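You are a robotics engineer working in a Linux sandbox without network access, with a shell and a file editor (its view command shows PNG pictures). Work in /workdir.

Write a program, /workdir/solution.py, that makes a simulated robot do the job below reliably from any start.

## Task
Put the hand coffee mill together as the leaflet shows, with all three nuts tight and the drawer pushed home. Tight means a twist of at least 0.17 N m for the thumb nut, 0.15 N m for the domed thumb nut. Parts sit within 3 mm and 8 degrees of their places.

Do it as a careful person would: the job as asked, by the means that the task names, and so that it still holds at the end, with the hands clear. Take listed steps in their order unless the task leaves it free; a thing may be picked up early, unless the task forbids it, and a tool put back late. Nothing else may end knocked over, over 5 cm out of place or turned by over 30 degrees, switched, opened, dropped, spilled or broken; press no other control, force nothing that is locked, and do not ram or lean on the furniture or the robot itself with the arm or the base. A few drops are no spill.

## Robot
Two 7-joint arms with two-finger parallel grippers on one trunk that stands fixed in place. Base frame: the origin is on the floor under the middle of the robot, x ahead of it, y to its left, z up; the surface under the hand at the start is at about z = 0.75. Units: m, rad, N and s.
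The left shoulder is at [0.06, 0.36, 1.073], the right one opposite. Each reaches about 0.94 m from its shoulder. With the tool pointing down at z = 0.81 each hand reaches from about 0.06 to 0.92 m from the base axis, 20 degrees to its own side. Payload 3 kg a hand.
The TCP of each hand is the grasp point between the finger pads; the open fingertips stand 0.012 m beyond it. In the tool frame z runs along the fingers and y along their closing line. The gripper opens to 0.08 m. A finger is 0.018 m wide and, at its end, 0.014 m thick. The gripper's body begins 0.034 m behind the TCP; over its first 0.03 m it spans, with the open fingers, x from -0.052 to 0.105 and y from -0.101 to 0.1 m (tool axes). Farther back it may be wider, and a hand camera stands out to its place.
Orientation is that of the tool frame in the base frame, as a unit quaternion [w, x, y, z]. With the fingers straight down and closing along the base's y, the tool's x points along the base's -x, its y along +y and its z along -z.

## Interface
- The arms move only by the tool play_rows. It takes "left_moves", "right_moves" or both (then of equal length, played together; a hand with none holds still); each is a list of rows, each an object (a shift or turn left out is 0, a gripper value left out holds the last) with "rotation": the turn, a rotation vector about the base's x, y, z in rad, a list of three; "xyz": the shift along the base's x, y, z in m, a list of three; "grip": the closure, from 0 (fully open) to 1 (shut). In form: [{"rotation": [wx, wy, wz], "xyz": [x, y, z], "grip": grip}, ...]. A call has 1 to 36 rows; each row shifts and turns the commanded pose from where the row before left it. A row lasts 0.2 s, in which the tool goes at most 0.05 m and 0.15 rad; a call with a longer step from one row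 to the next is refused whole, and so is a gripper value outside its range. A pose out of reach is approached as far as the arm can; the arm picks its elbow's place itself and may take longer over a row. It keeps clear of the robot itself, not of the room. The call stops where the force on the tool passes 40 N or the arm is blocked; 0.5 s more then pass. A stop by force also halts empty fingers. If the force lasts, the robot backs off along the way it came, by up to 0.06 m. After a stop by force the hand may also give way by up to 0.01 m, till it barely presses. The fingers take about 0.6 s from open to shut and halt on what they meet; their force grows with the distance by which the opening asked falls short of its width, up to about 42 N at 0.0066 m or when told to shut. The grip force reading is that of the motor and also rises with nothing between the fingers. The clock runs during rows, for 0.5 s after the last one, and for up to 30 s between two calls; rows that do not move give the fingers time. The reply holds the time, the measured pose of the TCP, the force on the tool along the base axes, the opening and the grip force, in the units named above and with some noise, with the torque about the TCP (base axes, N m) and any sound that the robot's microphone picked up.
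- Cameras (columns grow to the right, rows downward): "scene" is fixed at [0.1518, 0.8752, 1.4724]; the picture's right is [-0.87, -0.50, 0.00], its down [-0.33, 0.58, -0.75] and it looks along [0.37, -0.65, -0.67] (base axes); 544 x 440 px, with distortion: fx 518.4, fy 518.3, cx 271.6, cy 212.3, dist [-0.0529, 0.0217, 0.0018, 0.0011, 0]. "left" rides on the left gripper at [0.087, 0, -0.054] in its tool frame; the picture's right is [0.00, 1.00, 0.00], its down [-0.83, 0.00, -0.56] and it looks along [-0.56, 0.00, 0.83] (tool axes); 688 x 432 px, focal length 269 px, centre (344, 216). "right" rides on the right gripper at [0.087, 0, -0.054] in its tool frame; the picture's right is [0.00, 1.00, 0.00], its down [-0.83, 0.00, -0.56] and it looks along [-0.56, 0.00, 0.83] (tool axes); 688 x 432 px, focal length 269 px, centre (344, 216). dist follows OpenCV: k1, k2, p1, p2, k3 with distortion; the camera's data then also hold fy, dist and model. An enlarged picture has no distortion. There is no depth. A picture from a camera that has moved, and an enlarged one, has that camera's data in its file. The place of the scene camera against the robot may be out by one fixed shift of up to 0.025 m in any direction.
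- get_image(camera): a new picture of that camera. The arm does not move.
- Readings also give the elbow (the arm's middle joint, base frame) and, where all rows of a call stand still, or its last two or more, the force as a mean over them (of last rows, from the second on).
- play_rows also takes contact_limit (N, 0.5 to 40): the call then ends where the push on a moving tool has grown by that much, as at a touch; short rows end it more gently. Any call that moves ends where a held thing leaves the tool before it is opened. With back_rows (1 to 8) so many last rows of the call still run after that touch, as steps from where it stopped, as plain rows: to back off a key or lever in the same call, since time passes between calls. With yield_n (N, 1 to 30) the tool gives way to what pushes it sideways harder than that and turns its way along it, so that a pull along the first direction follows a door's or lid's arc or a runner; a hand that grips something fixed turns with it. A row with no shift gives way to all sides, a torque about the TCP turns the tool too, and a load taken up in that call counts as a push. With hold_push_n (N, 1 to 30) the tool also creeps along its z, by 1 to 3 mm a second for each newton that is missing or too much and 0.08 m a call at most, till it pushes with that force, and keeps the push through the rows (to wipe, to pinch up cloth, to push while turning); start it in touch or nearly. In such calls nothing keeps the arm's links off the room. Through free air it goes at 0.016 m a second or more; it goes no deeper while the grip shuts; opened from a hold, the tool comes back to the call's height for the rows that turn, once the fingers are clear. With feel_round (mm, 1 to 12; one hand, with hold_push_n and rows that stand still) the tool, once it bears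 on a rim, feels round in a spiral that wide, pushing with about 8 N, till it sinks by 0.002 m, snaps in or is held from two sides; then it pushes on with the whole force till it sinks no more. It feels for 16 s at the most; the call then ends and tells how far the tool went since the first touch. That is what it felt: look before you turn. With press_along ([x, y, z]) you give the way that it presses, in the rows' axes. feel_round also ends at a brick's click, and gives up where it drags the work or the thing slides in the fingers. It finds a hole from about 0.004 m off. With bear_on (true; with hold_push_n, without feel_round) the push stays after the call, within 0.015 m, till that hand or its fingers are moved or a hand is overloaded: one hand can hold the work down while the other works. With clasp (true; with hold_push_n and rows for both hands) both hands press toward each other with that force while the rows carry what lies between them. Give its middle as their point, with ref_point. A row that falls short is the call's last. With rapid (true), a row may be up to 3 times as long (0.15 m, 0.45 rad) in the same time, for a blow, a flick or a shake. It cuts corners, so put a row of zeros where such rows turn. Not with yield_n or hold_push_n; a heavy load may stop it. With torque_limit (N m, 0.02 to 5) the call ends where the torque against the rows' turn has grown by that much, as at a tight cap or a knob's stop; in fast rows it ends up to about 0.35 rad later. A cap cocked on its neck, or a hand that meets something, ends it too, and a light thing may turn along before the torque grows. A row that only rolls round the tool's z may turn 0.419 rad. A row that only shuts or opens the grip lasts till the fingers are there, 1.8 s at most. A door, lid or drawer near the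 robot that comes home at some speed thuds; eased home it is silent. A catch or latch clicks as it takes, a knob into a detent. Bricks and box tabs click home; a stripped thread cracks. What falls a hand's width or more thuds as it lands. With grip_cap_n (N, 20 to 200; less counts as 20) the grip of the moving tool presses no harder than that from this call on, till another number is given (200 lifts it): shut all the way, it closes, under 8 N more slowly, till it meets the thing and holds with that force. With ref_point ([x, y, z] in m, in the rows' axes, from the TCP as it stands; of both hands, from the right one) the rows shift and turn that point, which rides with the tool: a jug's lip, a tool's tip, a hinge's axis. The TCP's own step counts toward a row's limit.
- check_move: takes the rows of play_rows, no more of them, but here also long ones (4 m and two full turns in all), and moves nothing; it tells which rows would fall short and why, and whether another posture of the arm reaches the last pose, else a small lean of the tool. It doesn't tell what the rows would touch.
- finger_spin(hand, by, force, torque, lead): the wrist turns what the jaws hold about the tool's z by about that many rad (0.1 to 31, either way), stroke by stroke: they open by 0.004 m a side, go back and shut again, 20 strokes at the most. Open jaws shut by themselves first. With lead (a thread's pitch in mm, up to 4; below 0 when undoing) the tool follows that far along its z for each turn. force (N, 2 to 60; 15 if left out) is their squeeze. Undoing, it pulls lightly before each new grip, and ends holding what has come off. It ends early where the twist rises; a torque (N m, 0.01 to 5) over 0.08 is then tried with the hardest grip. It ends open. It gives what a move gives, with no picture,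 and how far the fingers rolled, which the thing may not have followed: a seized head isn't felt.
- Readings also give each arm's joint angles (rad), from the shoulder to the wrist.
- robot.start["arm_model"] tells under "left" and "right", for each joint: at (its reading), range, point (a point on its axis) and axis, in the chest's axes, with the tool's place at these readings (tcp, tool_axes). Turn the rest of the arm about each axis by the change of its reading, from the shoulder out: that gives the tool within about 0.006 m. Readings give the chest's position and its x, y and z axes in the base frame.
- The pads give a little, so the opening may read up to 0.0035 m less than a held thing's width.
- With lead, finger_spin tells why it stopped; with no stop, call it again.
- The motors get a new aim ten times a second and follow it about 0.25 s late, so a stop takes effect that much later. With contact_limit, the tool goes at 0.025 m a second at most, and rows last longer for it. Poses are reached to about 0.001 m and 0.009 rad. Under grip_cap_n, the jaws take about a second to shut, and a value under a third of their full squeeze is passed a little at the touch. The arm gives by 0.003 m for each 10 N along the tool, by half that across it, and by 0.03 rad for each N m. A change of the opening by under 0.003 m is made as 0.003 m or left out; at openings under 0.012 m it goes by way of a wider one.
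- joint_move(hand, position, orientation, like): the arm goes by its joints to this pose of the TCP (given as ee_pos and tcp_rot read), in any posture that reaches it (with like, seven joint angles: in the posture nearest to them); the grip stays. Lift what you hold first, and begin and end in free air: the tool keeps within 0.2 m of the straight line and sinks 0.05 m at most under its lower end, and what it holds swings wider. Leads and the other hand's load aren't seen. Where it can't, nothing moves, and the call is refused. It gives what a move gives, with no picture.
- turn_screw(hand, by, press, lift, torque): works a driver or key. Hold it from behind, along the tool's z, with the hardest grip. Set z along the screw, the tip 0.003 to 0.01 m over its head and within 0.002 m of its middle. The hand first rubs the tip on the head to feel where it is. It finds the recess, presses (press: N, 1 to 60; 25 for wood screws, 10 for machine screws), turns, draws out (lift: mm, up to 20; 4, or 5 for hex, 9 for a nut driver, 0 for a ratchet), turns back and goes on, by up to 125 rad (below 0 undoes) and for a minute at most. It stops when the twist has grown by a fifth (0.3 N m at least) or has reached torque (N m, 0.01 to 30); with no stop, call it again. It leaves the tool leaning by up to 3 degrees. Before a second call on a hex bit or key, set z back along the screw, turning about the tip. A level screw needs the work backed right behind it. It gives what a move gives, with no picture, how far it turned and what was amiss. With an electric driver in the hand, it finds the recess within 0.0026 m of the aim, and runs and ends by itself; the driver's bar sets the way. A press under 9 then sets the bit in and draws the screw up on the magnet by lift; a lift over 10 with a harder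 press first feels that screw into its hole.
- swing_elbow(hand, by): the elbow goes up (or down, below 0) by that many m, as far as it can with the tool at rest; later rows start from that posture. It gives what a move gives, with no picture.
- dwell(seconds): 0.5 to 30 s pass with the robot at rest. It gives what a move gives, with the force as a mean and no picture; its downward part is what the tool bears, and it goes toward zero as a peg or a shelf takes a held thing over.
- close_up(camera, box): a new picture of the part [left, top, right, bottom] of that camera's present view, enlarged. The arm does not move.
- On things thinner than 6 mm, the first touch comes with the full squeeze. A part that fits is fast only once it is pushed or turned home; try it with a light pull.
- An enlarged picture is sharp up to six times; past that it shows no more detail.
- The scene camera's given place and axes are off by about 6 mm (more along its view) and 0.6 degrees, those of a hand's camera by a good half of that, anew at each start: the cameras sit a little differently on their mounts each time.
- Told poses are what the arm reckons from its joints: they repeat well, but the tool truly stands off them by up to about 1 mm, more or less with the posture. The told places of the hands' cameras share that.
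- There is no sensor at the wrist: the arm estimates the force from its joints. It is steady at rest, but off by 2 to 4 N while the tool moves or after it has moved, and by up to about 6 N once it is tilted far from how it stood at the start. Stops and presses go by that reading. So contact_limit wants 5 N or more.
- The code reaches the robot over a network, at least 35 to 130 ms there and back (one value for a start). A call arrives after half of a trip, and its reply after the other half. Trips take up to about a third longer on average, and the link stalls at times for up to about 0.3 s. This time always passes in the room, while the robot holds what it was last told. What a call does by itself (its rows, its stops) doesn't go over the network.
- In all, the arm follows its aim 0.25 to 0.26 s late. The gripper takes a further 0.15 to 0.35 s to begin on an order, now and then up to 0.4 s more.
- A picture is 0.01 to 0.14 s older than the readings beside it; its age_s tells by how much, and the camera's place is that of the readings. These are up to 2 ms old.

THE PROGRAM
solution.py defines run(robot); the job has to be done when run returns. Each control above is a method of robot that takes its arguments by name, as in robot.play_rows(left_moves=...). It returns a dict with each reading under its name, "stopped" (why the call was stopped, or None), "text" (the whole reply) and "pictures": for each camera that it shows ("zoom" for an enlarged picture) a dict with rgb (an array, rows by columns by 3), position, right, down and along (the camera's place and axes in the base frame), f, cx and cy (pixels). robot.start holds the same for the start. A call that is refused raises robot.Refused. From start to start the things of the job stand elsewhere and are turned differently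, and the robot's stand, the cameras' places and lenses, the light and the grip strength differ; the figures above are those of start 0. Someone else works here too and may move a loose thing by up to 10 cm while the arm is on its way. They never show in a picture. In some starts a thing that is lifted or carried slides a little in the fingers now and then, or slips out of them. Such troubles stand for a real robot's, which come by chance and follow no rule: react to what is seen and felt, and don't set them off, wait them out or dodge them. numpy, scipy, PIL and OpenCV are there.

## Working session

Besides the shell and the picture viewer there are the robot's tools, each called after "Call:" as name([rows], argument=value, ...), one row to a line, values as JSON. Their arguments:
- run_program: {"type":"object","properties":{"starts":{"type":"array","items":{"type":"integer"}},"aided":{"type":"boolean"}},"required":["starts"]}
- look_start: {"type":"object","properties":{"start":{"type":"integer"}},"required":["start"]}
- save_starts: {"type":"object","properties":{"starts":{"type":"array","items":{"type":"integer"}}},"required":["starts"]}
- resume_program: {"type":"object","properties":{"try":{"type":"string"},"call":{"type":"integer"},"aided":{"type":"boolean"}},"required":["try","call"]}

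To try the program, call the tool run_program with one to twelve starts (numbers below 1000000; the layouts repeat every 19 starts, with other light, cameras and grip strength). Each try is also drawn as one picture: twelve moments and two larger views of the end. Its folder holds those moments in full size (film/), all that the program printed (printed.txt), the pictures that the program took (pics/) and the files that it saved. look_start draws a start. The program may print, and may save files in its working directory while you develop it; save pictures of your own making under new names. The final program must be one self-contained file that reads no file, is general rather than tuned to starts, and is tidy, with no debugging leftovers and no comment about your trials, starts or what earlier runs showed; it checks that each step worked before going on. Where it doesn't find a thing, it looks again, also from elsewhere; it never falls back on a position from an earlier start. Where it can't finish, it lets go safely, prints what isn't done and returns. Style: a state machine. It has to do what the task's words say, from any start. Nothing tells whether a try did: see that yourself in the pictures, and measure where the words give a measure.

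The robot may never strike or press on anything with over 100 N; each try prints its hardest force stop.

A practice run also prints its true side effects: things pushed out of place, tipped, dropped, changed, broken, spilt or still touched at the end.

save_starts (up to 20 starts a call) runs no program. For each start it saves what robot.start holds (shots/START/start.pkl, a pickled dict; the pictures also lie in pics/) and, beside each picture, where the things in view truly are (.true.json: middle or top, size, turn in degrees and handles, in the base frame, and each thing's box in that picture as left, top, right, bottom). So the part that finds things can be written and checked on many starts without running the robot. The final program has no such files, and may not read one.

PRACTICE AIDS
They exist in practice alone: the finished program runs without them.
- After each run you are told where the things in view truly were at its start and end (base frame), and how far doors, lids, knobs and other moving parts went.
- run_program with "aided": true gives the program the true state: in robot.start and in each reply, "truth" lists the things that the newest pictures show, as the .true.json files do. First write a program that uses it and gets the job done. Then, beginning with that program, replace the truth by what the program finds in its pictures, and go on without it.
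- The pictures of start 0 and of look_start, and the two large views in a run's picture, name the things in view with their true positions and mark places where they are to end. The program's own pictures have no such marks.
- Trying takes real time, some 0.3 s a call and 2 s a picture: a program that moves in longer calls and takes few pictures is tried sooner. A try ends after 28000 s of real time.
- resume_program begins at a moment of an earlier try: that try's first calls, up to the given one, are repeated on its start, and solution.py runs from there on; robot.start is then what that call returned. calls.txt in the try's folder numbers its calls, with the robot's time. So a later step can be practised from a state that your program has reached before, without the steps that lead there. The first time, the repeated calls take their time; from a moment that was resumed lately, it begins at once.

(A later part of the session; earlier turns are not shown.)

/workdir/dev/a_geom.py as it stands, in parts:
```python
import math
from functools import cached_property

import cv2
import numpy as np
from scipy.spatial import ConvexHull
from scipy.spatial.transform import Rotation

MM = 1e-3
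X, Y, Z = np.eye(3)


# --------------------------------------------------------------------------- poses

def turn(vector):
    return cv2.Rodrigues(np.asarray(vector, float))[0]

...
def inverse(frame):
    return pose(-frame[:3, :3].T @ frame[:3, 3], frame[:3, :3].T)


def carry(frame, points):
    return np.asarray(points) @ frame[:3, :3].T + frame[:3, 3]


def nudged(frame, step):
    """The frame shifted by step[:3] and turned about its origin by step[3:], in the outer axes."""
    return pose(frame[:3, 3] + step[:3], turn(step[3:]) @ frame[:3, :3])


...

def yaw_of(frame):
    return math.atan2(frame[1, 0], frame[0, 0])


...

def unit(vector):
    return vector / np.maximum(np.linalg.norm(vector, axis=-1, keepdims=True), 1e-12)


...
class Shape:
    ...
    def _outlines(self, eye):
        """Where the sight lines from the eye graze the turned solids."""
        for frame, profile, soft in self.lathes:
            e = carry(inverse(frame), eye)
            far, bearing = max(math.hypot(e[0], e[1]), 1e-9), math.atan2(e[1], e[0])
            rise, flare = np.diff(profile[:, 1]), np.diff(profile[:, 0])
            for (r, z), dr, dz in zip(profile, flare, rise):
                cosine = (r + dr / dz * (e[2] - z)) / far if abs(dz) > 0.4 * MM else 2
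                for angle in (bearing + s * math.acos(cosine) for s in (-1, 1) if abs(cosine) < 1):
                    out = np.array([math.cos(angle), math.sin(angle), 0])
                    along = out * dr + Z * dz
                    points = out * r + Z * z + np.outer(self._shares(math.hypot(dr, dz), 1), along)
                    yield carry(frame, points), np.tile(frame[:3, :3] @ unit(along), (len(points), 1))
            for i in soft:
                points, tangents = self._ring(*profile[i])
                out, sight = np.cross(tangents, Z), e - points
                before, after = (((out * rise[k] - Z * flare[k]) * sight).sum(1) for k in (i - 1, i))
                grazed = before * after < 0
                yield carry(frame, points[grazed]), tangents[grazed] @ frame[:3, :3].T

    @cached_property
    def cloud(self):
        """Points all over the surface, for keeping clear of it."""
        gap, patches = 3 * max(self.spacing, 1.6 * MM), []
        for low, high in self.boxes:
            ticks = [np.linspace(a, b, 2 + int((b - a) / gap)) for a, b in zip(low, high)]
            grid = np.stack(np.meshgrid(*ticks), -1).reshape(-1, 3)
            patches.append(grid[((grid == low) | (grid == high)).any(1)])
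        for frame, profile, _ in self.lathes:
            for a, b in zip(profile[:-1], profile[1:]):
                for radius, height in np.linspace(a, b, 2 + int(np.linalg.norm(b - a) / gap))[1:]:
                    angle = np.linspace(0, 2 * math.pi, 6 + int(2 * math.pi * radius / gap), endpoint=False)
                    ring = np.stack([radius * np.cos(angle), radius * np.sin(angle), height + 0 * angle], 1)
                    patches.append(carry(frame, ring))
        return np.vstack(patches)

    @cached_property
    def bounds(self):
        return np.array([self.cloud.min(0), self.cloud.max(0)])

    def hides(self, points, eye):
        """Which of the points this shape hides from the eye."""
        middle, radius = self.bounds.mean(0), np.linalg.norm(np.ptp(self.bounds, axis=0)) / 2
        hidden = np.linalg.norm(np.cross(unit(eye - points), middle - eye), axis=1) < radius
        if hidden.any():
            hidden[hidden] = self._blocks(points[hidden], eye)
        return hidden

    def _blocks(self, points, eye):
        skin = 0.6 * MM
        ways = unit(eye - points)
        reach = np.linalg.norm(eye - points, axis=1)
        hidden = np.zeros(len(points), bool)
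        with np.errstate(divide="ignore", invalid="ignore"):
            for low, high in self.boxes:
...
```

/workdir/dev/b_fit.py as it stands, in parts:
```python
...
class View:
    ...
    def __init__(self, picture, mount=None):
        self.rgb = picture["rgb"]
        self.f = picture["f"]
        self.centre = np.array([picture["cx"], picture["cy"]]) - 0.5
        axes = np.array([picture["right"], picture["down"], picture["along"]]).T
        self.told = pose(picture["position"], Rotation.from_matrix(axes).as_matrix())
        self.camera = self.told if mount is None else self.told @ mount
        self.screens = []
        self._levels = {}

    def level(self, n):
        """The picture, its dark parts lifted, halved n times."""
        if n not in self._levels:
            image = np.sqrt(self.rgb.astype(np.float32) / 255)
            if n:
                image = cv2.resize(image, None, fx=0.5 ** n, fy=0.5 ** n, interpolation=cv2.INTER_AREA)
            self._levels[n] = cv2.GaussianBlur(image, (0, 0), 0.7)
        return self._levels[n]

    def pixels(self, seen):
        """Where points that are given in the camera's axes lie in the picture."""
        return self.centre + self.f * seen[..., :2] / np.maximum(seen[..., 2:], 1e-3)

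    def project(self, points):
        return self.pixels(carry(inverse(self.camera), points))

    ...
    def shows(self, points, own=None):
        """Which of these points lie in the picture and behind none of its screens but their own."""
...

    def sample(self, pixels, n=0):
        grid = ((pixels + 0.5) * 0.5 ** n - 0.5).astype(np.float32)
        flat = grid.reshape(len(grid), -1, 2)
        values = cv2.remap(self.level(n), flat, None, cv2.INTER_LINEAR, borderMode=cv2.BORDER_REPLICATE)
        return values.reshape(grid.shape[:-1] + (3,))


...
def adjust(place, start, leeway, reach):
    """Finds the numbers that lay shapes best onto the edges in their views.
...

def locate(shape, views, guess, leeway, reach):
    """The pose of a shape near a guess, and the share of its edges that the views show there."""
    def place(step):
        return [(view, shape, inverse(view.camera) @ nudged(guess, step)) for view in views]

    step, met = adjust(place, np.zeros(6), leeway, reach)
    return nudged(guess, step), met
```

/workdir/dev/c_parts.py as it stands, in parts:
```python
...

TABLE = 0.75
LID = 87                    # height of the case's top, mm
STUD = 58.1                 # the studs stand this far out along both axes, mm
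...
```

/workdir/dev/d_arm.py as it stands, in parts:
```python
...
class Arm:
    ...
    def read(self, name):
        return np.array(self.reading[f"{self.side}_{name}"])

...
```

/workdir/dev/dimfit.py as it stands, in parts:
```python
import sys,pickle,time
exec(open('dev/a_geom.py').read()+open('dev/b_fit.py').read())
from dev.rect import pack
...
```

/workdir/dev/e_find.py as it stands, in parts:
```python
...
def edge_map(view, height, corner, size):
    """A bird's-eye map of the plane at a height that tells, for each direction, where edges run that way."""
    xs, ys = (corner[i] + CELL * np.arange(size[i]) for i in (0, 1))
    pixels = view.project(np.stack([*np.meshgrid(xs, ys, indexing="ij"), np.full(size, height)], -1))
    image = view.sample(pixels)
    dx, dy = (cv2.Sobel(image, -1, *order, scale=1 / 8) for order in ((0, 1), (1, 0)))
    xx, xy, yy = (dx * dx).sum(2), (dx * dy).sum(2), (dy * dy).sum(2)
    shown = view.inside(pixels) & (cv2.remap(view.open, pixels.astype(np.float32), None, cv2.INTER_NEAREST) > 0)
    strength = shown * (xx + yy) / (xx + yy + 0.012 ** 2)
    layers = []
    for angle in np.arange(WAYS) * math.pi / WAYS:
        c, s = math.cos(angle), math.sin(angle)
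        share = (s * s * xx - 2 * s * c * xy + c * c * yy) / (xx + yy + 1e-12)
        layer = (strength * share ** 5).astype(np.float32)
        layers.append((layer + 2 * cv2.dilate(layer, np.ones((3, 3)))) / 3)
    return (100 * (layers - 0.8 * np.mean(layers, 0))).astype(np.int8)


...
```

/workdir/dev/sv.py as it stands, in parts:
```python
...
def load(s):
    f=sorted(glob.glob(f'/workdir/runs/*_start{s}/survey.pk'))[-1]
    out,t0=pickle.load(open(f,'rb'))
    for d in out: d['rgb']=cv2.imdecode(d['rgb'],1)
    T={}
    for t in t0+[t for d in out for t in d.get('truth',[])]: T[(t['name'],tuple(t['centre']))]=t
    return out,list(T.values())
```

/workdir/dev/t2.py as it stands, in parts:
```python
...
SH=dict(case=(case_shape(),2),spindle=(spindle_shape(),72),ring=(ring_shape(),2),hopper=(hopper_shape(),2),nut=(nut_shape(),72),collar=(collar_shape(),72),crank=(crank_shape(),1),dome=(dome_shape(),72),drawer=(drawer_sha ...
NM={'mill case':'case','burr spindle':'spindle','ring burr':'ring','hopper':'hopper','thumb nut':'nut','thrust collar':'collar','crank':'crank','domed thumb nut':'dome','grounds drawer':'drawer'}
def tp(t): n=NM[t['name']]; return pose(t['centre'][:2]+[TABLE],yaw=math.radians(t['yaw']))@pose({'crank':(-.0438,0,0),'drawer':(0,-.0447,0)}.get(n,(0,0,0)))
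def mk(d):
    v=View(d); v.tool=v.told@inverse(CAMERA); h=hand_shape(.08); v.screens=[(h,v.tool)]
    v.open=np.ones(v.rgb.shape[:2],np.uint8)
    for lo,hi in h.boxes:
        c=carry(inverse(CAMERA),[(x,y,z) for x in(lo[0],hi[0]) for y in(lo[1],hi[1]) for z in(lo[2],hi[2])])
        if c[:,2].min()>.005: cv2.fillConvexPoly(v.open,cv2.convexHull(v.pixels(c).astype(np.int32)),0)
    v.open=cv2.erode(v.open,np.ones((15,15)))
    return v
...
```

Call:
run_program(starts=[32,33,34,35,36,37,38], aided=true)

```text
start 32: the program ran to its end; ended at 28 s after 29 calls; force stops 0; side effects: none; picture: runs/017_start32/film.png
truly, at the start (base frame, m): mill case middle [0.662, 0.209, 0.802], turned -88.0 degrees; burr spindle middle [0.677, 0.533, 0.808], turned 12.0 degrees; ring burr middle [0.489, 0.223, 0.765], turned 159.0 degrees; hopper middle [0.594, 0.471, 0.777], turned 91.0 degrees; thrust collar middle [0.538, 0.296, 0.754], turned 52.0 degrees; crank middle [0.731, 0.031, 0.769], turned 79.0 degrees; grounds drawer middle [0.518, 0.02, 0.771], turned -78.0 degrees; thumb nut middle [0.544, 0.112, 0.759], turned 34.0 degrees; thumb nut middle [0.541, 0.349, 0.759], turned -90.0 degrees; domed thumb nut middle [0.822, -0.082, 0.76], turned 71.0 degrees; mint syrup middle [0.558, -0.24, 0.816], turned -87.0 degrees; vanilla syrup middle [0.628, -0.165, 0.816], turned -84.0 degrees
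truly, at the end (base frame, m): mill case middle [0.662, 0.209, 0.802], turned -88.0 degrees; burr spindle middle [0.677, 0.533, 0.808], turned 12.0 degrees; ring burr middle [0.489, 0.223, 0.765], turned 159.0 degrees; hopper middle [0.594, 0.471, 0.777], turned 91.0 degrees; thrust collar middle [0.538, 0.296, 0.754], turned 52.0 degrees; crank middle [0.731, 0.031, 0.769], turned 79.0 degrees; grounds drawer middle [0.518, 0.02, 0.771], turned -78.0 degrees; thumb nut middle [0.544, 0.112, 0.759], turned 34.0 degrees; thumb nut middle [0.541, 0.349, 0.759], turned -90.0 degrees; domed thumb nut middle [0.822, -0.082, 0.76], turned 71.0 degrees

start 33: the program ran to its end; ended at 32 s after 29 calls; force stops 0; side effects: none; picture: runs/017_start33/film.png
truly, at the start (base frame, m): mill case middle [0.663, 0.36, 0.802], turned -90.0 degrees; burr spindle middle [0.51, 0.443, 0.808], turned -137.0 degrees; ring burr middle [0.593, 0.218, 0.765], turned 131.0 degrees; hopper middle [0.62, 0.716, 0.777], turned 170.0 degrees; thrust collar middle [0.762, 0.514, 0.754], turned 95.0 degrees; crank middle [0.71, 0.212, 0.769], turned 165.0 degrees; grounds drawer middle [0.519, 0.042, 0.771], turned -180.0 degrees; thumb nut middle [0.496, 0.174, 0.759], turned 65.0 degrees; thumb nut middle [0.53, 0.371, 0.759], turned 117.0 degrees; domed thumb nut middle [0.424, 0.216, 0.76], turned 179.0 degrees; mint syrup middle [0.558, -0.14, 0.816], turned -87.0 degrees; vanilla syrup middle [0.628, -0.065, 0.816], turned -84.0 degrees
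truly, at the end (base frame, m): mill case middle [0.663, 0.36, 0.802], turned -90.0 degrees; burr spindle middle [0.51, 0.443, 0.808], turned -137.0 degrees; ring burr middle [0.593, 0.218, 0.765], turned 131.0 degrees; hopper middle [0.62, 0.716, 0.777], turned 170.0 degrees; thrust collar middle [0.762, 0.514, 0.754], turned 95.0 degrees; crank middle [0.71, 0.212, 0.769], turned 165.0 degrees; grounds drawer middle [0.519, 0.042, 0.771], turned -180.0 degrees; thumb nut middle [0.496, 0.174, 0.759], turned 65.0 degrees; thumb nut middle [0.53, 0.371, 0.759], turned 117.0 degrees; domed thumb nut middle [0.424, 0.216, 0.76], turned 179.0 degrees; mill leaflet middle [0.917, 0.36, 0.883], turned -90.0 degrees

start 34: the program ran to its end; ended at 28 s after 29 calls; force stops 0; side effects: none; picture: runs/017_start34/film.png
truly, at the start (base frame, m): mill case middle [0.5, 0.075, 0.802], turned 10.0 degrees; burr spindle middle [0.612, 0.435, 0.808], turned -81.0 degrees; ring burr middle [0.539, 0.229, 0.765], turned 129.0 degrees; hopper middle [0.62, 0.652, 0.777], turned 57.0 degrees; thrust collar middle [0.706, 0.502, 0.754], turned -3.0 degrees; crank middle [0.73, 0.273, 0.769], turned -178.0 degrees; grounds drawer middle [0.779, 0.018, 0.771], turned -156.0 degrees; thumb nut middle [0.543, 0.474, 0.759], turned -63.0 degrees; thumb nut middle [0.714, 0.325, 0.759], turned -61.0 degrees; domed thumb nut middle [0.547, 0.372, 0.76], turned -132.0 degrees; mint syrup middle [0.608, -0.19, 0.816], turned -87.0 degrees; vanilla syrup middle [0.678, -0.115, 0.816], turned -84.0 degrees
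truly, at the end (base frame, m): mill case middle [0.5, 0.075, 0.802], turned 10.0 degrees; burr spindle middle [0.612, 0.435, 0.808], turned -81.0 degrees; ring burr middle [0.539, 0.229, 0.765], turned 129.0 degrees; hopper middle [0.62, 0.652, 0.777], turned 57.0 degrees; thrust collar middle [0.706, 0.502, 0.754], turned -3.0 degrees; crank middle [0.73, 0.273, 0.769], turned -178.0 degrees; grounds drawer middle [0.779, 0.018, 0.771], turned -156.0 degrees; thumb nut middle [0.543, 0.474, 0.759], turned -63.0 degrees; thumb nut middle [0.714, 0.325, 0.759], turned -61.0 degrees; domed thumb nut middle [0.547, 0.372, 0.76], turned -132.0 degrees

start 35: the program ran to its end; ended at 31 s after 29 calls; force stops 0; side effects: none; picture: runs/017_start35/film.png
truly, at the start (base frame, m): mill case middle [0.653, 0.303, 0.802], turned 76.0 degrees; burr spindle middle [0.355, 0.458, 0.808], turned -89.0 degrees; ring burr middle [0.497, 0.45, 0.765], turned 160.0 degrees; hopper middle [0.698, 0.569, 0.777], turned 93.0 degrees; thrust collar middle [0.567, 0.679, 0.754], turned -122.0 degrees; crank middle [0.475, 0.343, 0.769], turned 109.0 degrees; grounds drawer middle [0.453, 0.094, 0.771], turned 115.0 degrees; thumb nut middle [0.466, 0.243, 0.759], turned 15.0 degrees; thumb nut middle [0.364, 0.329, 0.759], turned -167.0 degrees; domed thumb nut middle [0.573, 0.138, 0.76], turned 171.0 degrees; vanilla syrup middle [0.578, -0.115, 0.816], turned -84.0 degrees; mint syrup middle [0.508, -0.19, 0.816], turned -87.0 degrees
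truly, at the end (base frame, m): mill case middle [0.653, 0.303, 0.802], turned 76.0 degrees; burr spindle middle [0.355, 0.458, 0.808], turned -89.0 degrees; ring burr middle [0.497, 0.45, 0.765], turned 160.0 degrees; hopper middle [0.698, 0.569, 0.777], turned 93.0 degrees; thrust collar middle [0.567, 0.679, 0.754], turned -122.0 degrees; crank middle [0.475, 0.343, 0.769], turned 109.0 degrees; grounds drawer middle [0.453, 0.094, 0.771], turned 115.0 degrees; thumb nut middle [0.466, 0.243, 0.759], turned 15.0 degrees; thumb nut middle [0.364, 0.329, 0.759], turned -167.0 degrees; domed thumb nut middle [0.573, 0.138, 0.76], turned 171.0 degrees; mill leaflet middle [0.862, 0.325, 0.883], turned -92.0 degrees; syrup stand middle [0.563, -0.38, 0.767], turned -90.0 degrees

start 36: the program ran to its end; ended at 29 s after 29 calls; force stops 0; side effects: none; picture: runs/017_start36/film.png
truly, at the start (base frame, m): mill case middle [0.66, 0.402, 0.802], turned -85.0 degrees; burr spindle middle [0.681, 0.264, 0.808], turned -80.0 degrees; ring burr middle [0.409, 0.385, 0.765], turned -57.0 degrees; hopper middle [0.689, 0.669, 0.777], turned 157.0 degrees; thrust collar middle [0.542, 0.475, 0.754], turned 123.0 degrees; crank middle [0.723, 0.067, 0.769], turned -159.0 degrees; grounds drawer middle [0.554, 0.137, 0.771], turned -19.0 degrees; thumb nut middle [0.47, 0.31, 0.759], turned -105.0 degrees; thumb nut middle [0.318, 0.248, 0.759], turned -133.0 degrees; domed thumb nut middle [0.734, 0.141, 0.76], turned -67.0 degrees; vanilla syrup middle [0.578, -0.065, 0.816], turned -84.0 degrees; mint syrup middle [0.508, -0.14, 0.816], turned -87.0 degrees; cherry syrup middle [0.668, -0.145, 0.816], turned -98.0 degrees
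truly, at the end (base frame, m): mill case middle [0.66, 0.402, 0.802], turned -85.0 degrees; burr spindle middle [0.681, 0.264, 0.808], turned -80.0 degrees; ring burr middle [0.409, 0.385, 0.765], turned -57.0 degrees; hopper middle [0.689, 0.669, 0.777], turned 157.0 degrees; thrust collar middle [0.542, 0.475, 0.754], turned 123.0 degrees; crank middle [0.723, 0.067, 0.769], turned -159.0 degrees; grounds drawer middle [0.554, 0.137, 0.771], turned -19.0 degrees; thumb nut middle [0.47, 0.31, 0.759], turned -105.0 degrees; thumb nut middle [0.318, 0.248, 0.759], turned -133.0 degrees; domed thumb nut middle [0.734, 0.141, 0.76], turned -67.0 degrees; mill leaflet middle [0.867, 0.36, 0.883], turned -90.0 degrees; dip pump middle [0.683, -0.505, 0.832], turned -90.0 degrees

start 37: the program ran to its end; ended at 31 s after 29 calls; force stops 0; side effects: none; picture: runs/017_start37/film.png
truly, at the start (base frame, m): mill case middle [0.696, 0.194, 0.802], turned 180.0 degrees; burr spindle middle [0.483, 0.374, 0.808], turned 124.0 degrees; ring burr middle [0.56, 0.357, 0.765], turned 0.0 degrees; hopper middle [0.725, 0.531, 0.777], turned -68.0 degrees; thrust collar middle [0.572, 0.179, 0.754], turned -160.0 degrees; crank middle [0.82, -0.044, 0.769], turned -61.0 degrees; grounds drawer middle [0.615, -0.019, 0.771], turned -48.0 degrees; thumb nut middle [0.448, 0.266, 0.759], turned 10.0 degrees; thumb nut middle [0.44, 0.162, 0.759], turned 161.0 degrees; domed thumb nut middle [0.714, 0.393, 0.76], turned 23.0 degrees; vanilla syrup middle [0.678, -0.165, 0.816], turned -84.0 degrees; mint syrup middle [0.608, -0.24, 0.816], turned -87.0 degrees; cherry syrup middle [0.768, -0.245, 0.816], turned -98.0 degrees
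truly, at the end (base frame, m): mill case middle [0.696, 0.194, 0.802], turned 180.0 degrees; burr spindle middle [0.483, 0.374, 0.808], turned 124.0 degrees; ring burr middle [0.56, 0.357, 0.765], turned 0.0 degrees; hopper middle [0.725, 0.531, 0.777], turned -68.0 degrees; thrust collar middle [0.572, 0.179, 0.754], turned -160.0 degrees; crank middle [0.82, -0.044, 0.769], turned -61.0 degrees; grounds drawer middle [0.615, -0.019, 0.771], turned -48.0 degrees; thumb nut middle [0.448, 0.266, 0.759], turned 10.0 degrees; thumb nut middle [0.44, 0.162, 0.759], turned 161.0 degrees; domed thumb nut middle [0.714, 0.393, 0.76], turned 23.0 degrees

start 38: the program ran to its end; ended at 28 s after 29 calls; force stops 0; side effects: none; picture: runs/017_start38/film.png
truly, at the start (base frame, m): mill case middle [0.622, 0.269, 0.802], turned -2.0 degrees; burr spindle middle [0.753, 0.283, 0.808], turned -66.0 degrees; ring burr middle [0.444, 0.287, 0.765], turned -62.0 degrees; hopper middle [0.667, 0.592, 0.777], turned 71.0 degrees; thrust collar middle [0.552, 0.386, 0.754], turned -53.0 degrees; crank middle [0.488, 0.1, 0.769], turned 25.0 degrees; grounds drawer middle [0.495, -0.053, 0.771], turned 137.0 degrees; thumb nut middle [0.44, 0.187, 0.759], turned -108.0 degrees; thumb nut middle [0.771, 0.056, 0.759], turned 58.0 degrees; domed thumb nut middle [0.756, 0.195, 0.76], turned 28.0 degrees; vanilla syrup middle [0.628, -0.165, 0.816], turned -84.0 degrees; mint syrup middle [0.558, -0.24, 0.816], turned -87.0 degrees; cherry syrup middle [0.718, -0.245, 0.816], turned -98.0 degrees
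truly, at the end (base frame, m): mill case middle [0.622, 0.269, 0.802], turned -2.0 degrees; burr spindle middle [0.753, 0.283, 0.808], turned -66.0 degrees; ring burr middle [0.444, 0.287, 0.765], turned -62.0 degrees; hopper middle [0.667, 0.592, 0.777], turned 71.0 degrees; thrust collar middle [0.552, 0.386, 0.754], turned -53.0 degrees; crank middle [0.488, 0.1, 0.769], turned 25.0 degrees; grounds drawer middle [0.495, -0.053, 0.771], turned 137.0 degrees; thumb nut middle [0.44, 0.187, 0.759], turned -108.0 degrees; thumb nut middle [0.771, 0.056, 0.759], turned 58.0 degrees; domed thumb nut middle [0.756, 0.195, 0.76], turned 28.0 degrees
```

```bash
cd /workdir && cat > dev/f_stereo.py <<'E'


def relief(views):
    """Points on whatever stands above the table, from pictures taken a little apart with one orientation."""
    first = views[0]
    images = [view.level(0) for view in views]
    images = [image / cv2.GaussianBlur(image + 0.02, (0, 0), 5) for image in images]
    columns, rows = np.meshgrid(*(np.arange(n, dtype=np.float32) for n in first.rgb.shape[1::-1]))
    lens = np.array([[first.f, 0, first.centre[0]], [0, first.f, first.centre[1]], [0, 0, 1]])
    rays = first.camera[:3, :3] @ np.linalg.inv(lens)
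    above = first.camera[2, 3] - TABLE
    drops = 1 / np.arange(1 / (above + 0.03), 1 / (above - 0.28), 0.035)

    def blur(values):
        return cv2.blur(values, (5, 5))

    base = images[0]
    power = blur(((base - blur(base)) ** 2).sum(2))
    costs = []
    for drop in drops:
        cost = 0
        for view, image in zip(views[1:], images[1:]):
            onto = rays - np.outer(first.camera[:3, 3] - view.camera[:3, 3], rays[2]) / drop
            warp = lens @ view.camera[:3, :3].T @ onto
            moved = cv2.warpPerspective(image, warp, base.shape[1::-1], flags=cv2.WARP_INVERSE_MAP | cv2.INTER_LINEAR)
            cost = cost + blur(((moved - base) ** 2).sum(2))
        costs.append((cost / (power + 1e-3)).astype(np.float16))
    costs = np.array(costs)
    best, least = costs.argmin(0), costs.min(0).astype(np.float32)
    for k in range(-4, 5):
        np.put_along_axis(costs, np.clip(best + k, 0, len(drops) - 1)[None], np.inf, 0)
    rival = costs.min(0).astype(np.float32)
    sure = (rival > 2 * least + 0.1) & (least < 1.0) & (first.open > 0)
    ways = np.stack([columns[sure], rows[sure], np.ones(sure.sum())], 1) @ rays.T
    return first.camera[:3, 3] - ways * (drops[best[sure]] / ways[:, 2])[:, None]
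E
cat > dev/t4.py <<'E'
import sys; A=sys.argv[1:]; __name__='x'
exec(open('/workdir/dev/t2.py').read()); exec(open('/workdir/dev/f_stereo.py').read())
def plot(pts,T=()):
    im=np.full((480,700,3),40,np.uint8); k=500
    pts=pts[np.argsort(pts[:,2])]; u=((.9-pts[:,1])*k).astype(int); v=((1.12-pts[:,0])*k).astype(int); ok=(u>=0)&(u<700)&(v>=0)&(v<480)
    h=pts[:,2]-TABLE; col=cv2.applyColorMap(np.clip(h/.2*255,0,255).astype(np.uint8)[:,None],cv2.COLORMAP_JET)[:,0]; col[h<.008]=110
    im[v[ok],u[ok]]=col[ok]
    for t in T:
        c=t['centre']; a=math.radians(t['yaw']); w,d=t['size'][:2]
        q=np.array([((.9-(c[1]+math.sin(a)*x*w/2+math.cos(a)*y*d/2))*k,(1.12-(c[0]+math.cos(a)*x*w/2-math.sin(a)*y*d/2))*k) for x,y in((1,1),(1,-1),(-1,-1),(-1,1))]).astype(int)
        cv2.polylines(im,[q],True,(255,255,255),1)
    return im
ims=[]
for st in map(int,A):
    P,T=sv.load(st); t0=time.time()
    pts=np.vstack([relief([mk(d) for d in P[i:i+3]]) for i in(0,3,6,9)]); print(len(pts),time.time()-t0)
    ims.append(plot(pts,T))
    if len(ims)==1: ims+=[cv2.resize(np.vstack([np.hstack([P[i]['rgb'],P[j]['rgb']]) for i,j in((9,6),(3,0))])[:,:,::-1],(700,480),interpolation=cv2.INTER_AREA)]
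cv2.imwrite('/workdir/m1.png',np.vstack([np.hstack(ims[i:i+2]) for i in range(0,len(ims),2)]))
E
python3 dev/t4.py 32 34 36
```

```text
230706 8.00490689277649
370883 7.4480509757995605
295539 7.201849937438965
```

View /workdir/m1.png

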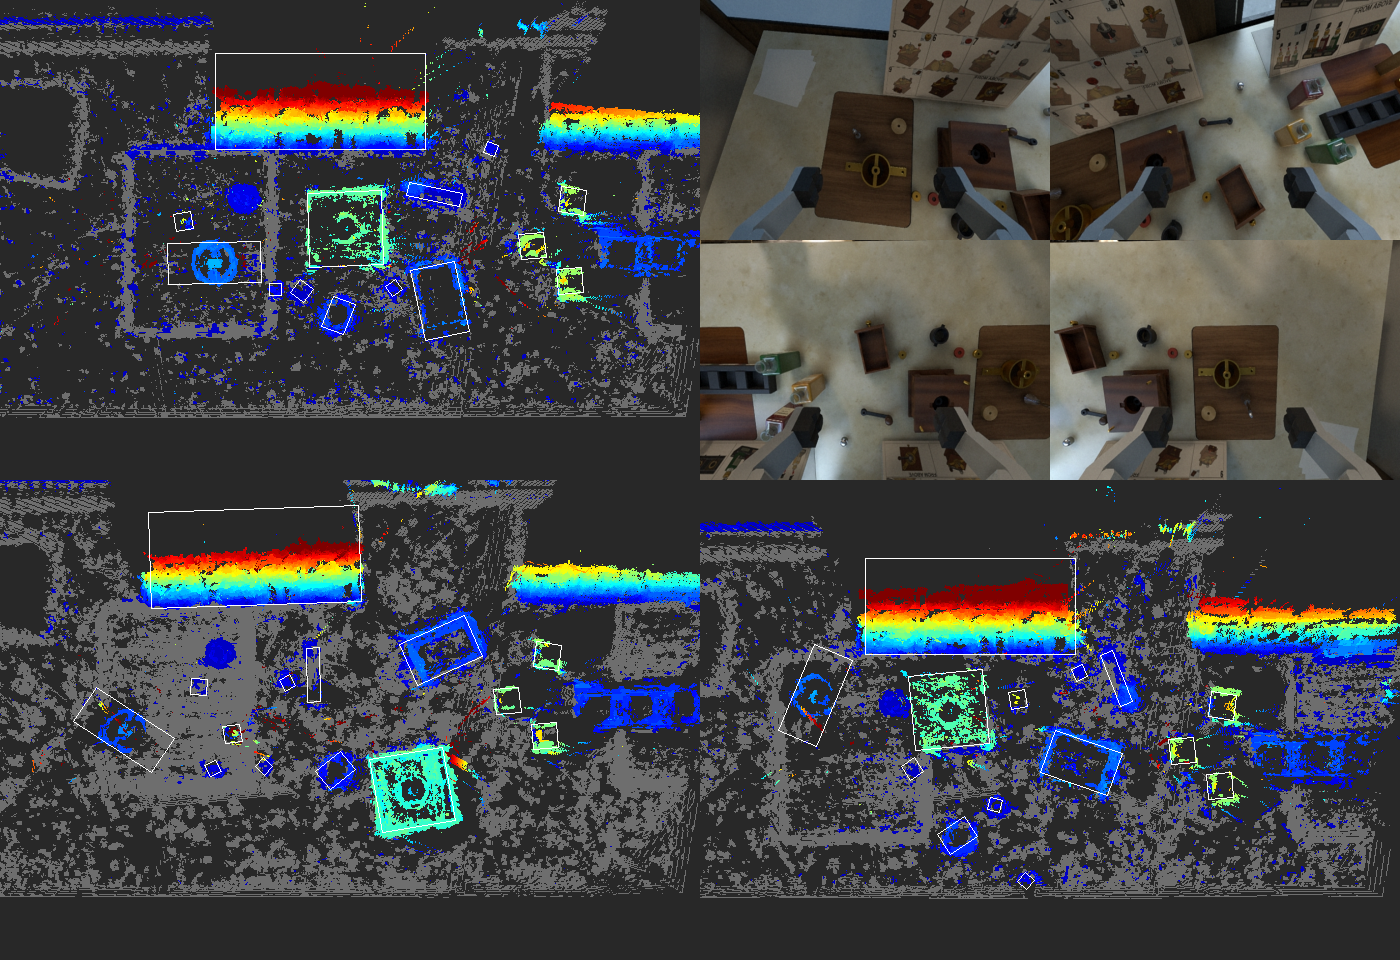

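```bash
cd /workdir && rm dev/f_stereo.py && python3 - <<'E'
s=open('dev/a_geom.py').read()
s=s.replace('''import math
from functools import cached_property
''','''import math
from collections import Counter, namedtuple
from dataclasses import dataclass
from enum import Enum, auto
from functools import cached_property
from itertools import islice, product
''').replace('from scipy.spatial import ConvexHull\n','from scipy.spatial import ConvexHull, cKDTree\n')
s=s.replace('''X, Y, Z = np.eye(3)
''','''X, Y, Z = np.eye(3)
TABLE = 0.75


class Setback(Exception):
    """A step did not go as planned."""
''')
s=s.replace('''def yaw_of(frame):''','''def apart(one, other):
    return np.linalg.norm(one[:3, 3] - other[:3, 3])


def yaw_of(frame):''')
s=s.replace('''def unit(vector):''','''def level(angle):
    return np.array([math.cos(angle), math.sin(angle), 0])


def unit(vector):''')
s=s.replace("out = np.array([math.cos(angle), math.sin(angle), 0])\n                    along = out * dr + Z * dz\n                    points = out * r +","along = level(angle) * dr + Z * dz\n                    points = level(angle) * r +")
open('dev/a_geom.py','w').write(s)

s=open('dev/b_fit.py').read()
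s=s.replace('def level(self, n):','def reduced(self, n):').replace('self.level(n)','self.reduced(n)').replace('_levels','_reduced')
s=s.replace('''    def sample(self, pixels, n=0):''','''    @cached_property
    def unmasked(self):
        """Where the picture is not covered by the hand, which is its first screen."""
        mask = np.ones(self.rgb.shape[:2], np.uint8)
        shape, frame = self.screens[0]
        for box in shape.boxes:
            corners = carry(inverse(self.camera) @ frame, list(product(*box.T)))
            cv2.fillConvexPoly(mask, cv2.convexHull(self.pixels(corners).clip(-9999, 9999).astype(np.int32)), 0)
        return cv2.erode(mask, np.ones((15, 15)))

    @property
    def white(self):
        """The colour of the brighter part of the picture, to measure tints against."""
        colours = self.rgb[self.unmasked > 0][::7].astype(float)
        return np.median(colours[colours.sum(1) > np.percentile(colours.sum(1), 60)], 0)

    def tint(self, shape, frame, white):
        """The logarithms of red and of blue over green on a shape; None if too little of it shows."""
        points = shape.cloud[::len(shape.cloud) // 200 + 1]
        points = carry(frame, points[~shape.hides(points, carry(inverse(frame), self.camera[:3, 3]))])
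        points = points[self.shows(points, shape)]
        if len(points) < 10:
            return None
        red, green, blue = np.log((255 * np.median(self.sample(self.project(points)), 0) ** 2 + 3) / white)
        return np.array([red - green, blue - green])

    def sample(self, pixels, n=0):''')
s=s.replace('''def locate(shape, views, guess, leeway, reach):
    """The pose of a shape near a guess, and the share of its edges that the views show there."""
    def place(step):
        return [(view, shape, inverse(view.camera) @ nudged(guess, step)) for view in views]

    step, met = adjust(place, np.zeros(6), leeway, reach)
    return nudged(guess, step), met''','''def locate(shape, views, guess, leeway, reach):
    """The pose of a shape near a guess, and the share of its edges that the views show there.

    The leeway lists how far the guess may be out along and about the base's axes.
    """
    def place(step):
        return [(view, shape, inverse(view.camera) @ nudged(guess, step)) for view in views]

    step, met = adjust(place, np.zeros(6), leeway, reach)
    return nudged(guess, step), met''')
s=s.replace('''        self.rgb = picture["rgb"]
''','''        self.rgb = picture["rgb"]
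''')
open('dev/b_fit.py','w').write(s)

s=open('dev/e_find.py').read()
s=s.replace('view.open','view.unmasked')
s+='''

def relief(views):
    """Points on whatever stands above the table, from pictures taken a little apart at one height."""
    def local_mean(values):
        return cv2.blur(values, (5, 5))

    first = views[0]
    images = [view.reduced(0) / cv2.GaussianBlur(view.reduced(0) + 0.02, (0, 0), 5) for view in views]
    power = local_mean(((images[0] - local_mean(images[0])) ** 2).sum(2)) + 1e-3
    lens = np.array([[first.f, 0, first.centre[0]], [0, first.f, first.centre[1]], [0, 0, 1]])
    rays, eye = first.camera[:3, :3] @ np.linalg.inv(lens), first.camera[:3, 3]
    drops = 1 / np.arange(1 / (eye[2] - TABLE + 0.03), 1 / (eye[2] - TABLE - 0.28), 0.035)
    costs = np.zeros((len(drops), *power.shape), np.uint8)
    for layer, drop in zip(costs, drops):
        cost = 0
        for view, image in zip(views[1:], images[1:]):
            warp = lens @ view.camera[:3, :3].T @ (rays - np.outer(eye - view.camera[:3, 3], rays[2]) / drop)
            moved = cv2.warpPerspective(image, warp, power.shape[::-1], flags=cv2.WARP_INVERSE_MAP | cv2.INTER_LINEAR)
            cost = cost + local_mean(cv2.transform((moved - images[0]) ** 2, np.ones((1, 3))))
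        layer[:] = np.minimum(60 * cost / power, 255)
    best, least = costs.argmin(0), costs.min(0)
    for near in range(-4, 5):
        np.put_along_axis(costs, np.clip(best + near, 0, len(drops) - 1)[None], 255, 0)
    sure = (costs.min(0) > 2.0 * least + 6) & (least < 60) & (first.unmasked > 0) & (drops[best] < eye[2] - TABLE - 0.01)
    best = cv2.filterSpeckles(np.where(sure, best, -9).astype(np.int16), -9, 120, 1)[0]
    rows, columns = np.nonzero(best >= 0)
    ways = np.stack([columns, rows, np.ones(len(rows))], 1) @ rays.T
    return eye - ways * (drops[best[rows, columns]] / ways[:, 2])[:, None]


def skyline(points):
    """A cloud over the tops and down the sides of whatever the points lie on."""
    gap, low, size = 6 * MM, np.array([0.1, -0.7]), (170, 280)
    cells = np.round((points[:, :2] - low) / gap).astype(int)
    within = ((cells >= 0) & (cells < size)).all(1)
    tops, counts = np.zeros(size, np.float32), np.zeros(size)
    np.maximum.at(tops, tuple(cells[within].T), points[within, 2] - TABLE)
    np.add.at(counts, tuple(cells[within].T), 1)
    tops = cv2.morphologyEx(tops * (counts > 2), cv2.MORPH_CLOSE, np.ones((5, 5)))
    tops = cv2.morphologyEx(tops, cv2.MORPH_OPEN, np.ones((3, 3)))
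    feet, cloud = cv2.erode(tops, np.ones((3, 3))), []
    for under in np.arange(0, 0.3, 2 * gap):
        cells = np.argwhere((tops > 0) & (tops - under >= feet))
        cloud.append(np.column_stack([low + gap * cells, TABLE + tops[tuple(cells.T)] - under]))
    return np.vstack(cloud)
'''
open('dev/e_find.py','w').write(s)
s=open('dev/c_parts.py').read().replace('TABLE = 0.75\n','')
open('dev/c_parts.py','w').write(s)
s=open('dev/t2.py').read()
i=s.index("    v.open=np.ones"); j=s.index("    return v\n")
s=s[:i]+s[j:]
open('dev/t2.py','w').write(s)
s=open('dev/t4.py').read()
s=s.replace("; exec(open('/workdir/dev/f_stereo.py').read())","")
s=s.replace("    ims.append(plot(pts,T))","""    for t in T:
        if t['name'] in NM:
            c=carry(tp(t),SH[NM[t['name']]][0].cloud); d=cKDTree(c[:,:2]).query(pts[:,:2])[0]; pts=pts[d>.02]
    pts=skyline(pts); print(len(pts)); pts=np.vstack([pts+(a,b,0) for a in(0,.002,.004) for b in (0,.002,.004)])
    ims.append(plot(pts,T))""")
s=s[:s.index("    if len(ims)==1")]+"cv2.imwrite('/workdir/m1.png',np.vstack([np.hstack(ims[i:i+3]) for i in range(0,len(ims),3)]))\n"
open('dev/t4.py','w').write(s)
E
python3 dev/t4.py 32 33 34 35 36 37
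```

```text
117410 4.095815420150757
9300
97727 3.68835711479187
8169
119613 3.0572283267974854
8123
156930 3.4785423278808594
13861
125763 3.442591428756714
9741
67515 4.148811340332031
6415
```

View /workdir/m1.png

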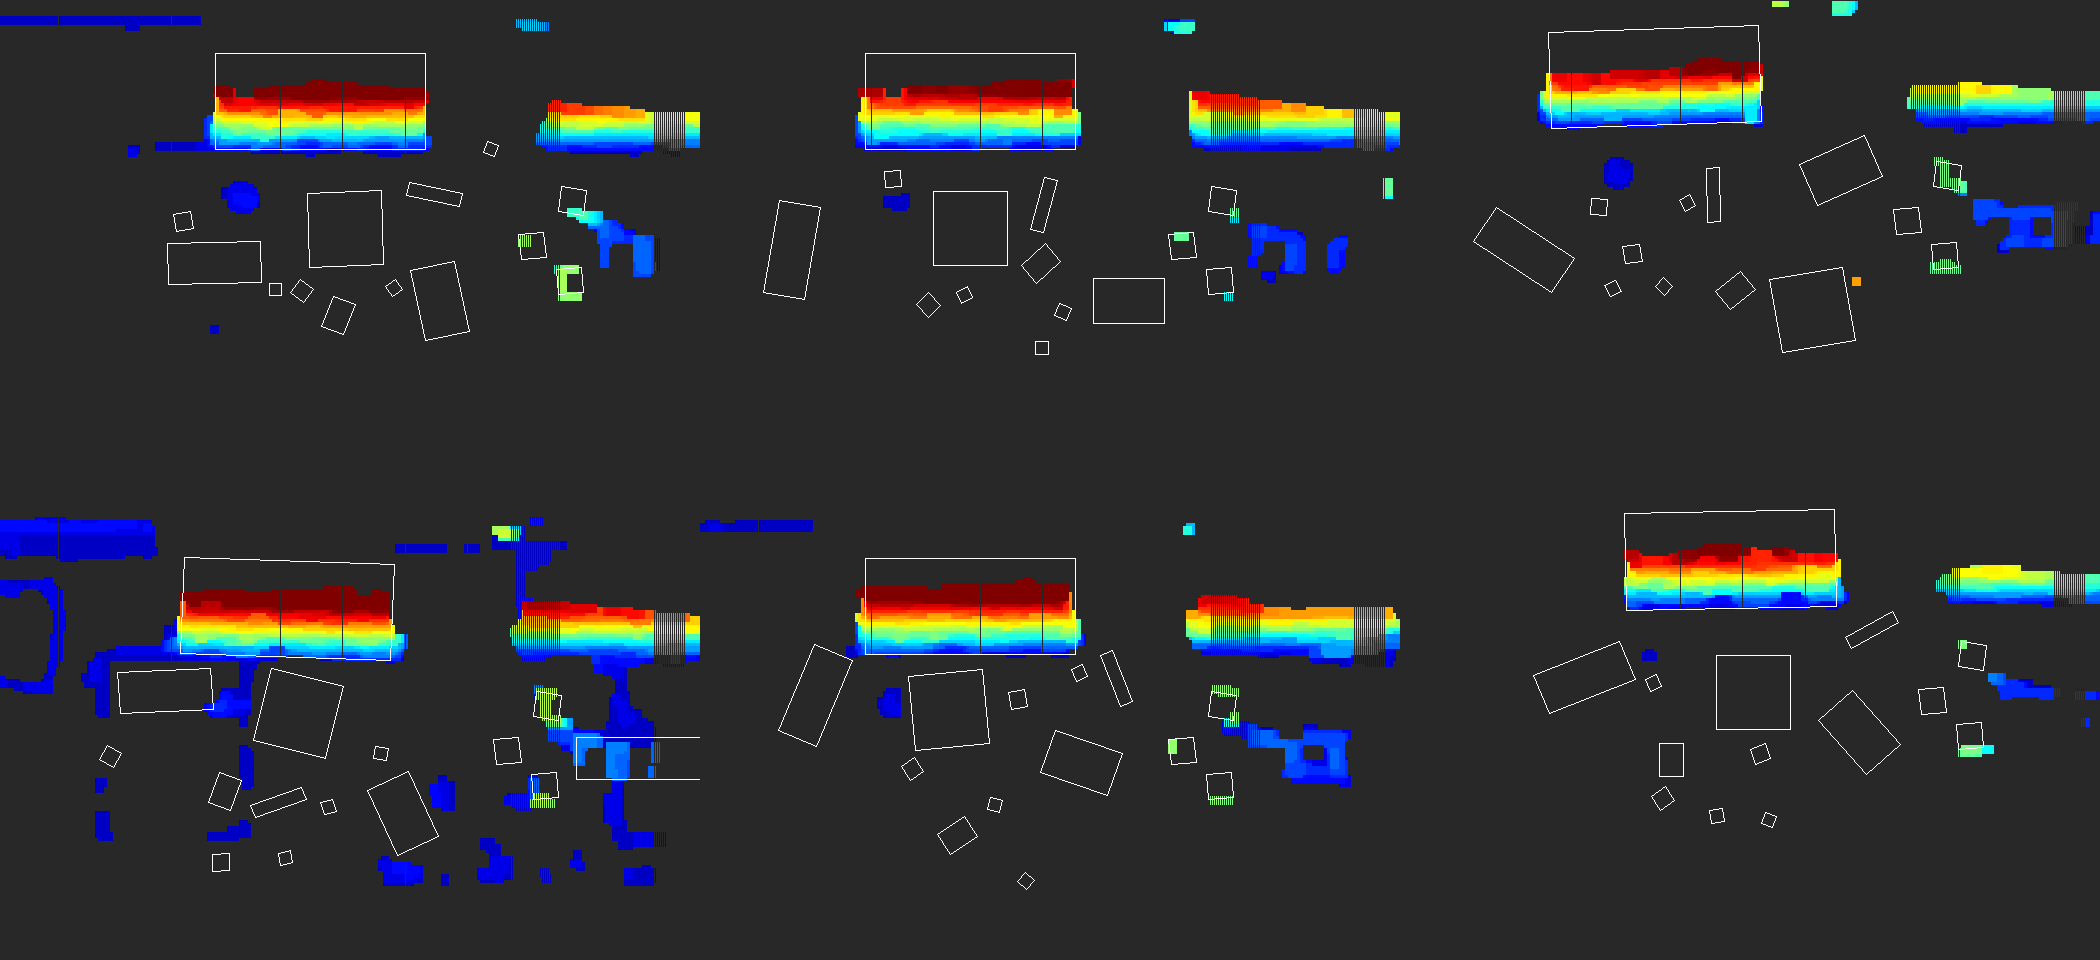

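```bash
cd /workdir && python3 - <<'E'
s=open('dev/e_find.py').read()
i=s.index("    sure = (costs.min(0)"); j=s.index("def skyline")
s=s[:i]+'''    sure = (costs.min(0) > 2.0 * least + 6) & (least < 60) & (first.unmasked > 0)
    best = cv2.filterSpeckles(np.where(sure, best, -9).astype(np.int16), -9, 50, 1)[0]
    rows, columns = np.nonzero(best >= 0)
    pixels = np.stack([columns, rows, np.ones(len(rows))], 1)
    nearness, flat = 1 / drops[best[rows, columns]], 1 / (eye[2] - TABLE)
    bias = np.zeros(3)
    for band in (0.1, 0.06, 0.04, 0.03):
        table = np.abs(nearness - flat - pixels @ bias) < band
        bias = np.linalg.lstsq(pixels[table], nearness[table] - flat, rcond=None)[0]
    ways = pixels @ rays.T
    points = eye - ways / (ways[:, 2] * (nearness - pixels @ bias))[:, None]
    return points[points[:, 2] > TABLE + 0.011]


'''+s[j:]
s=s.replace('''    tops = cv2.morphologyEx(tops * (counts > 2), cv2.MORPH_CLOSE, np.ones((5, 5)))
    tops = cv2.morphologyEx(tops, cv2.MORPH_OPEN, np.ones((3, 3)))
''','''    tops = cv2.morphologyEx(tops * (counts > 5), cv2.MORPH_CLOSE, np.ones((7, 7)))
''')
open('dev/e_find.py','w').write(s)
E
python3 dev/t4.py 32 33 34 35 36 37
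```

```text
112062 3.1541194915771484
9253
104578 3.0650410652160645
9793
124482 3.2677018642425537
9681
118989 3.779207706451416
10117
126265 2.9939074516296387
10849
72631 3.0703868865966797
7595
```

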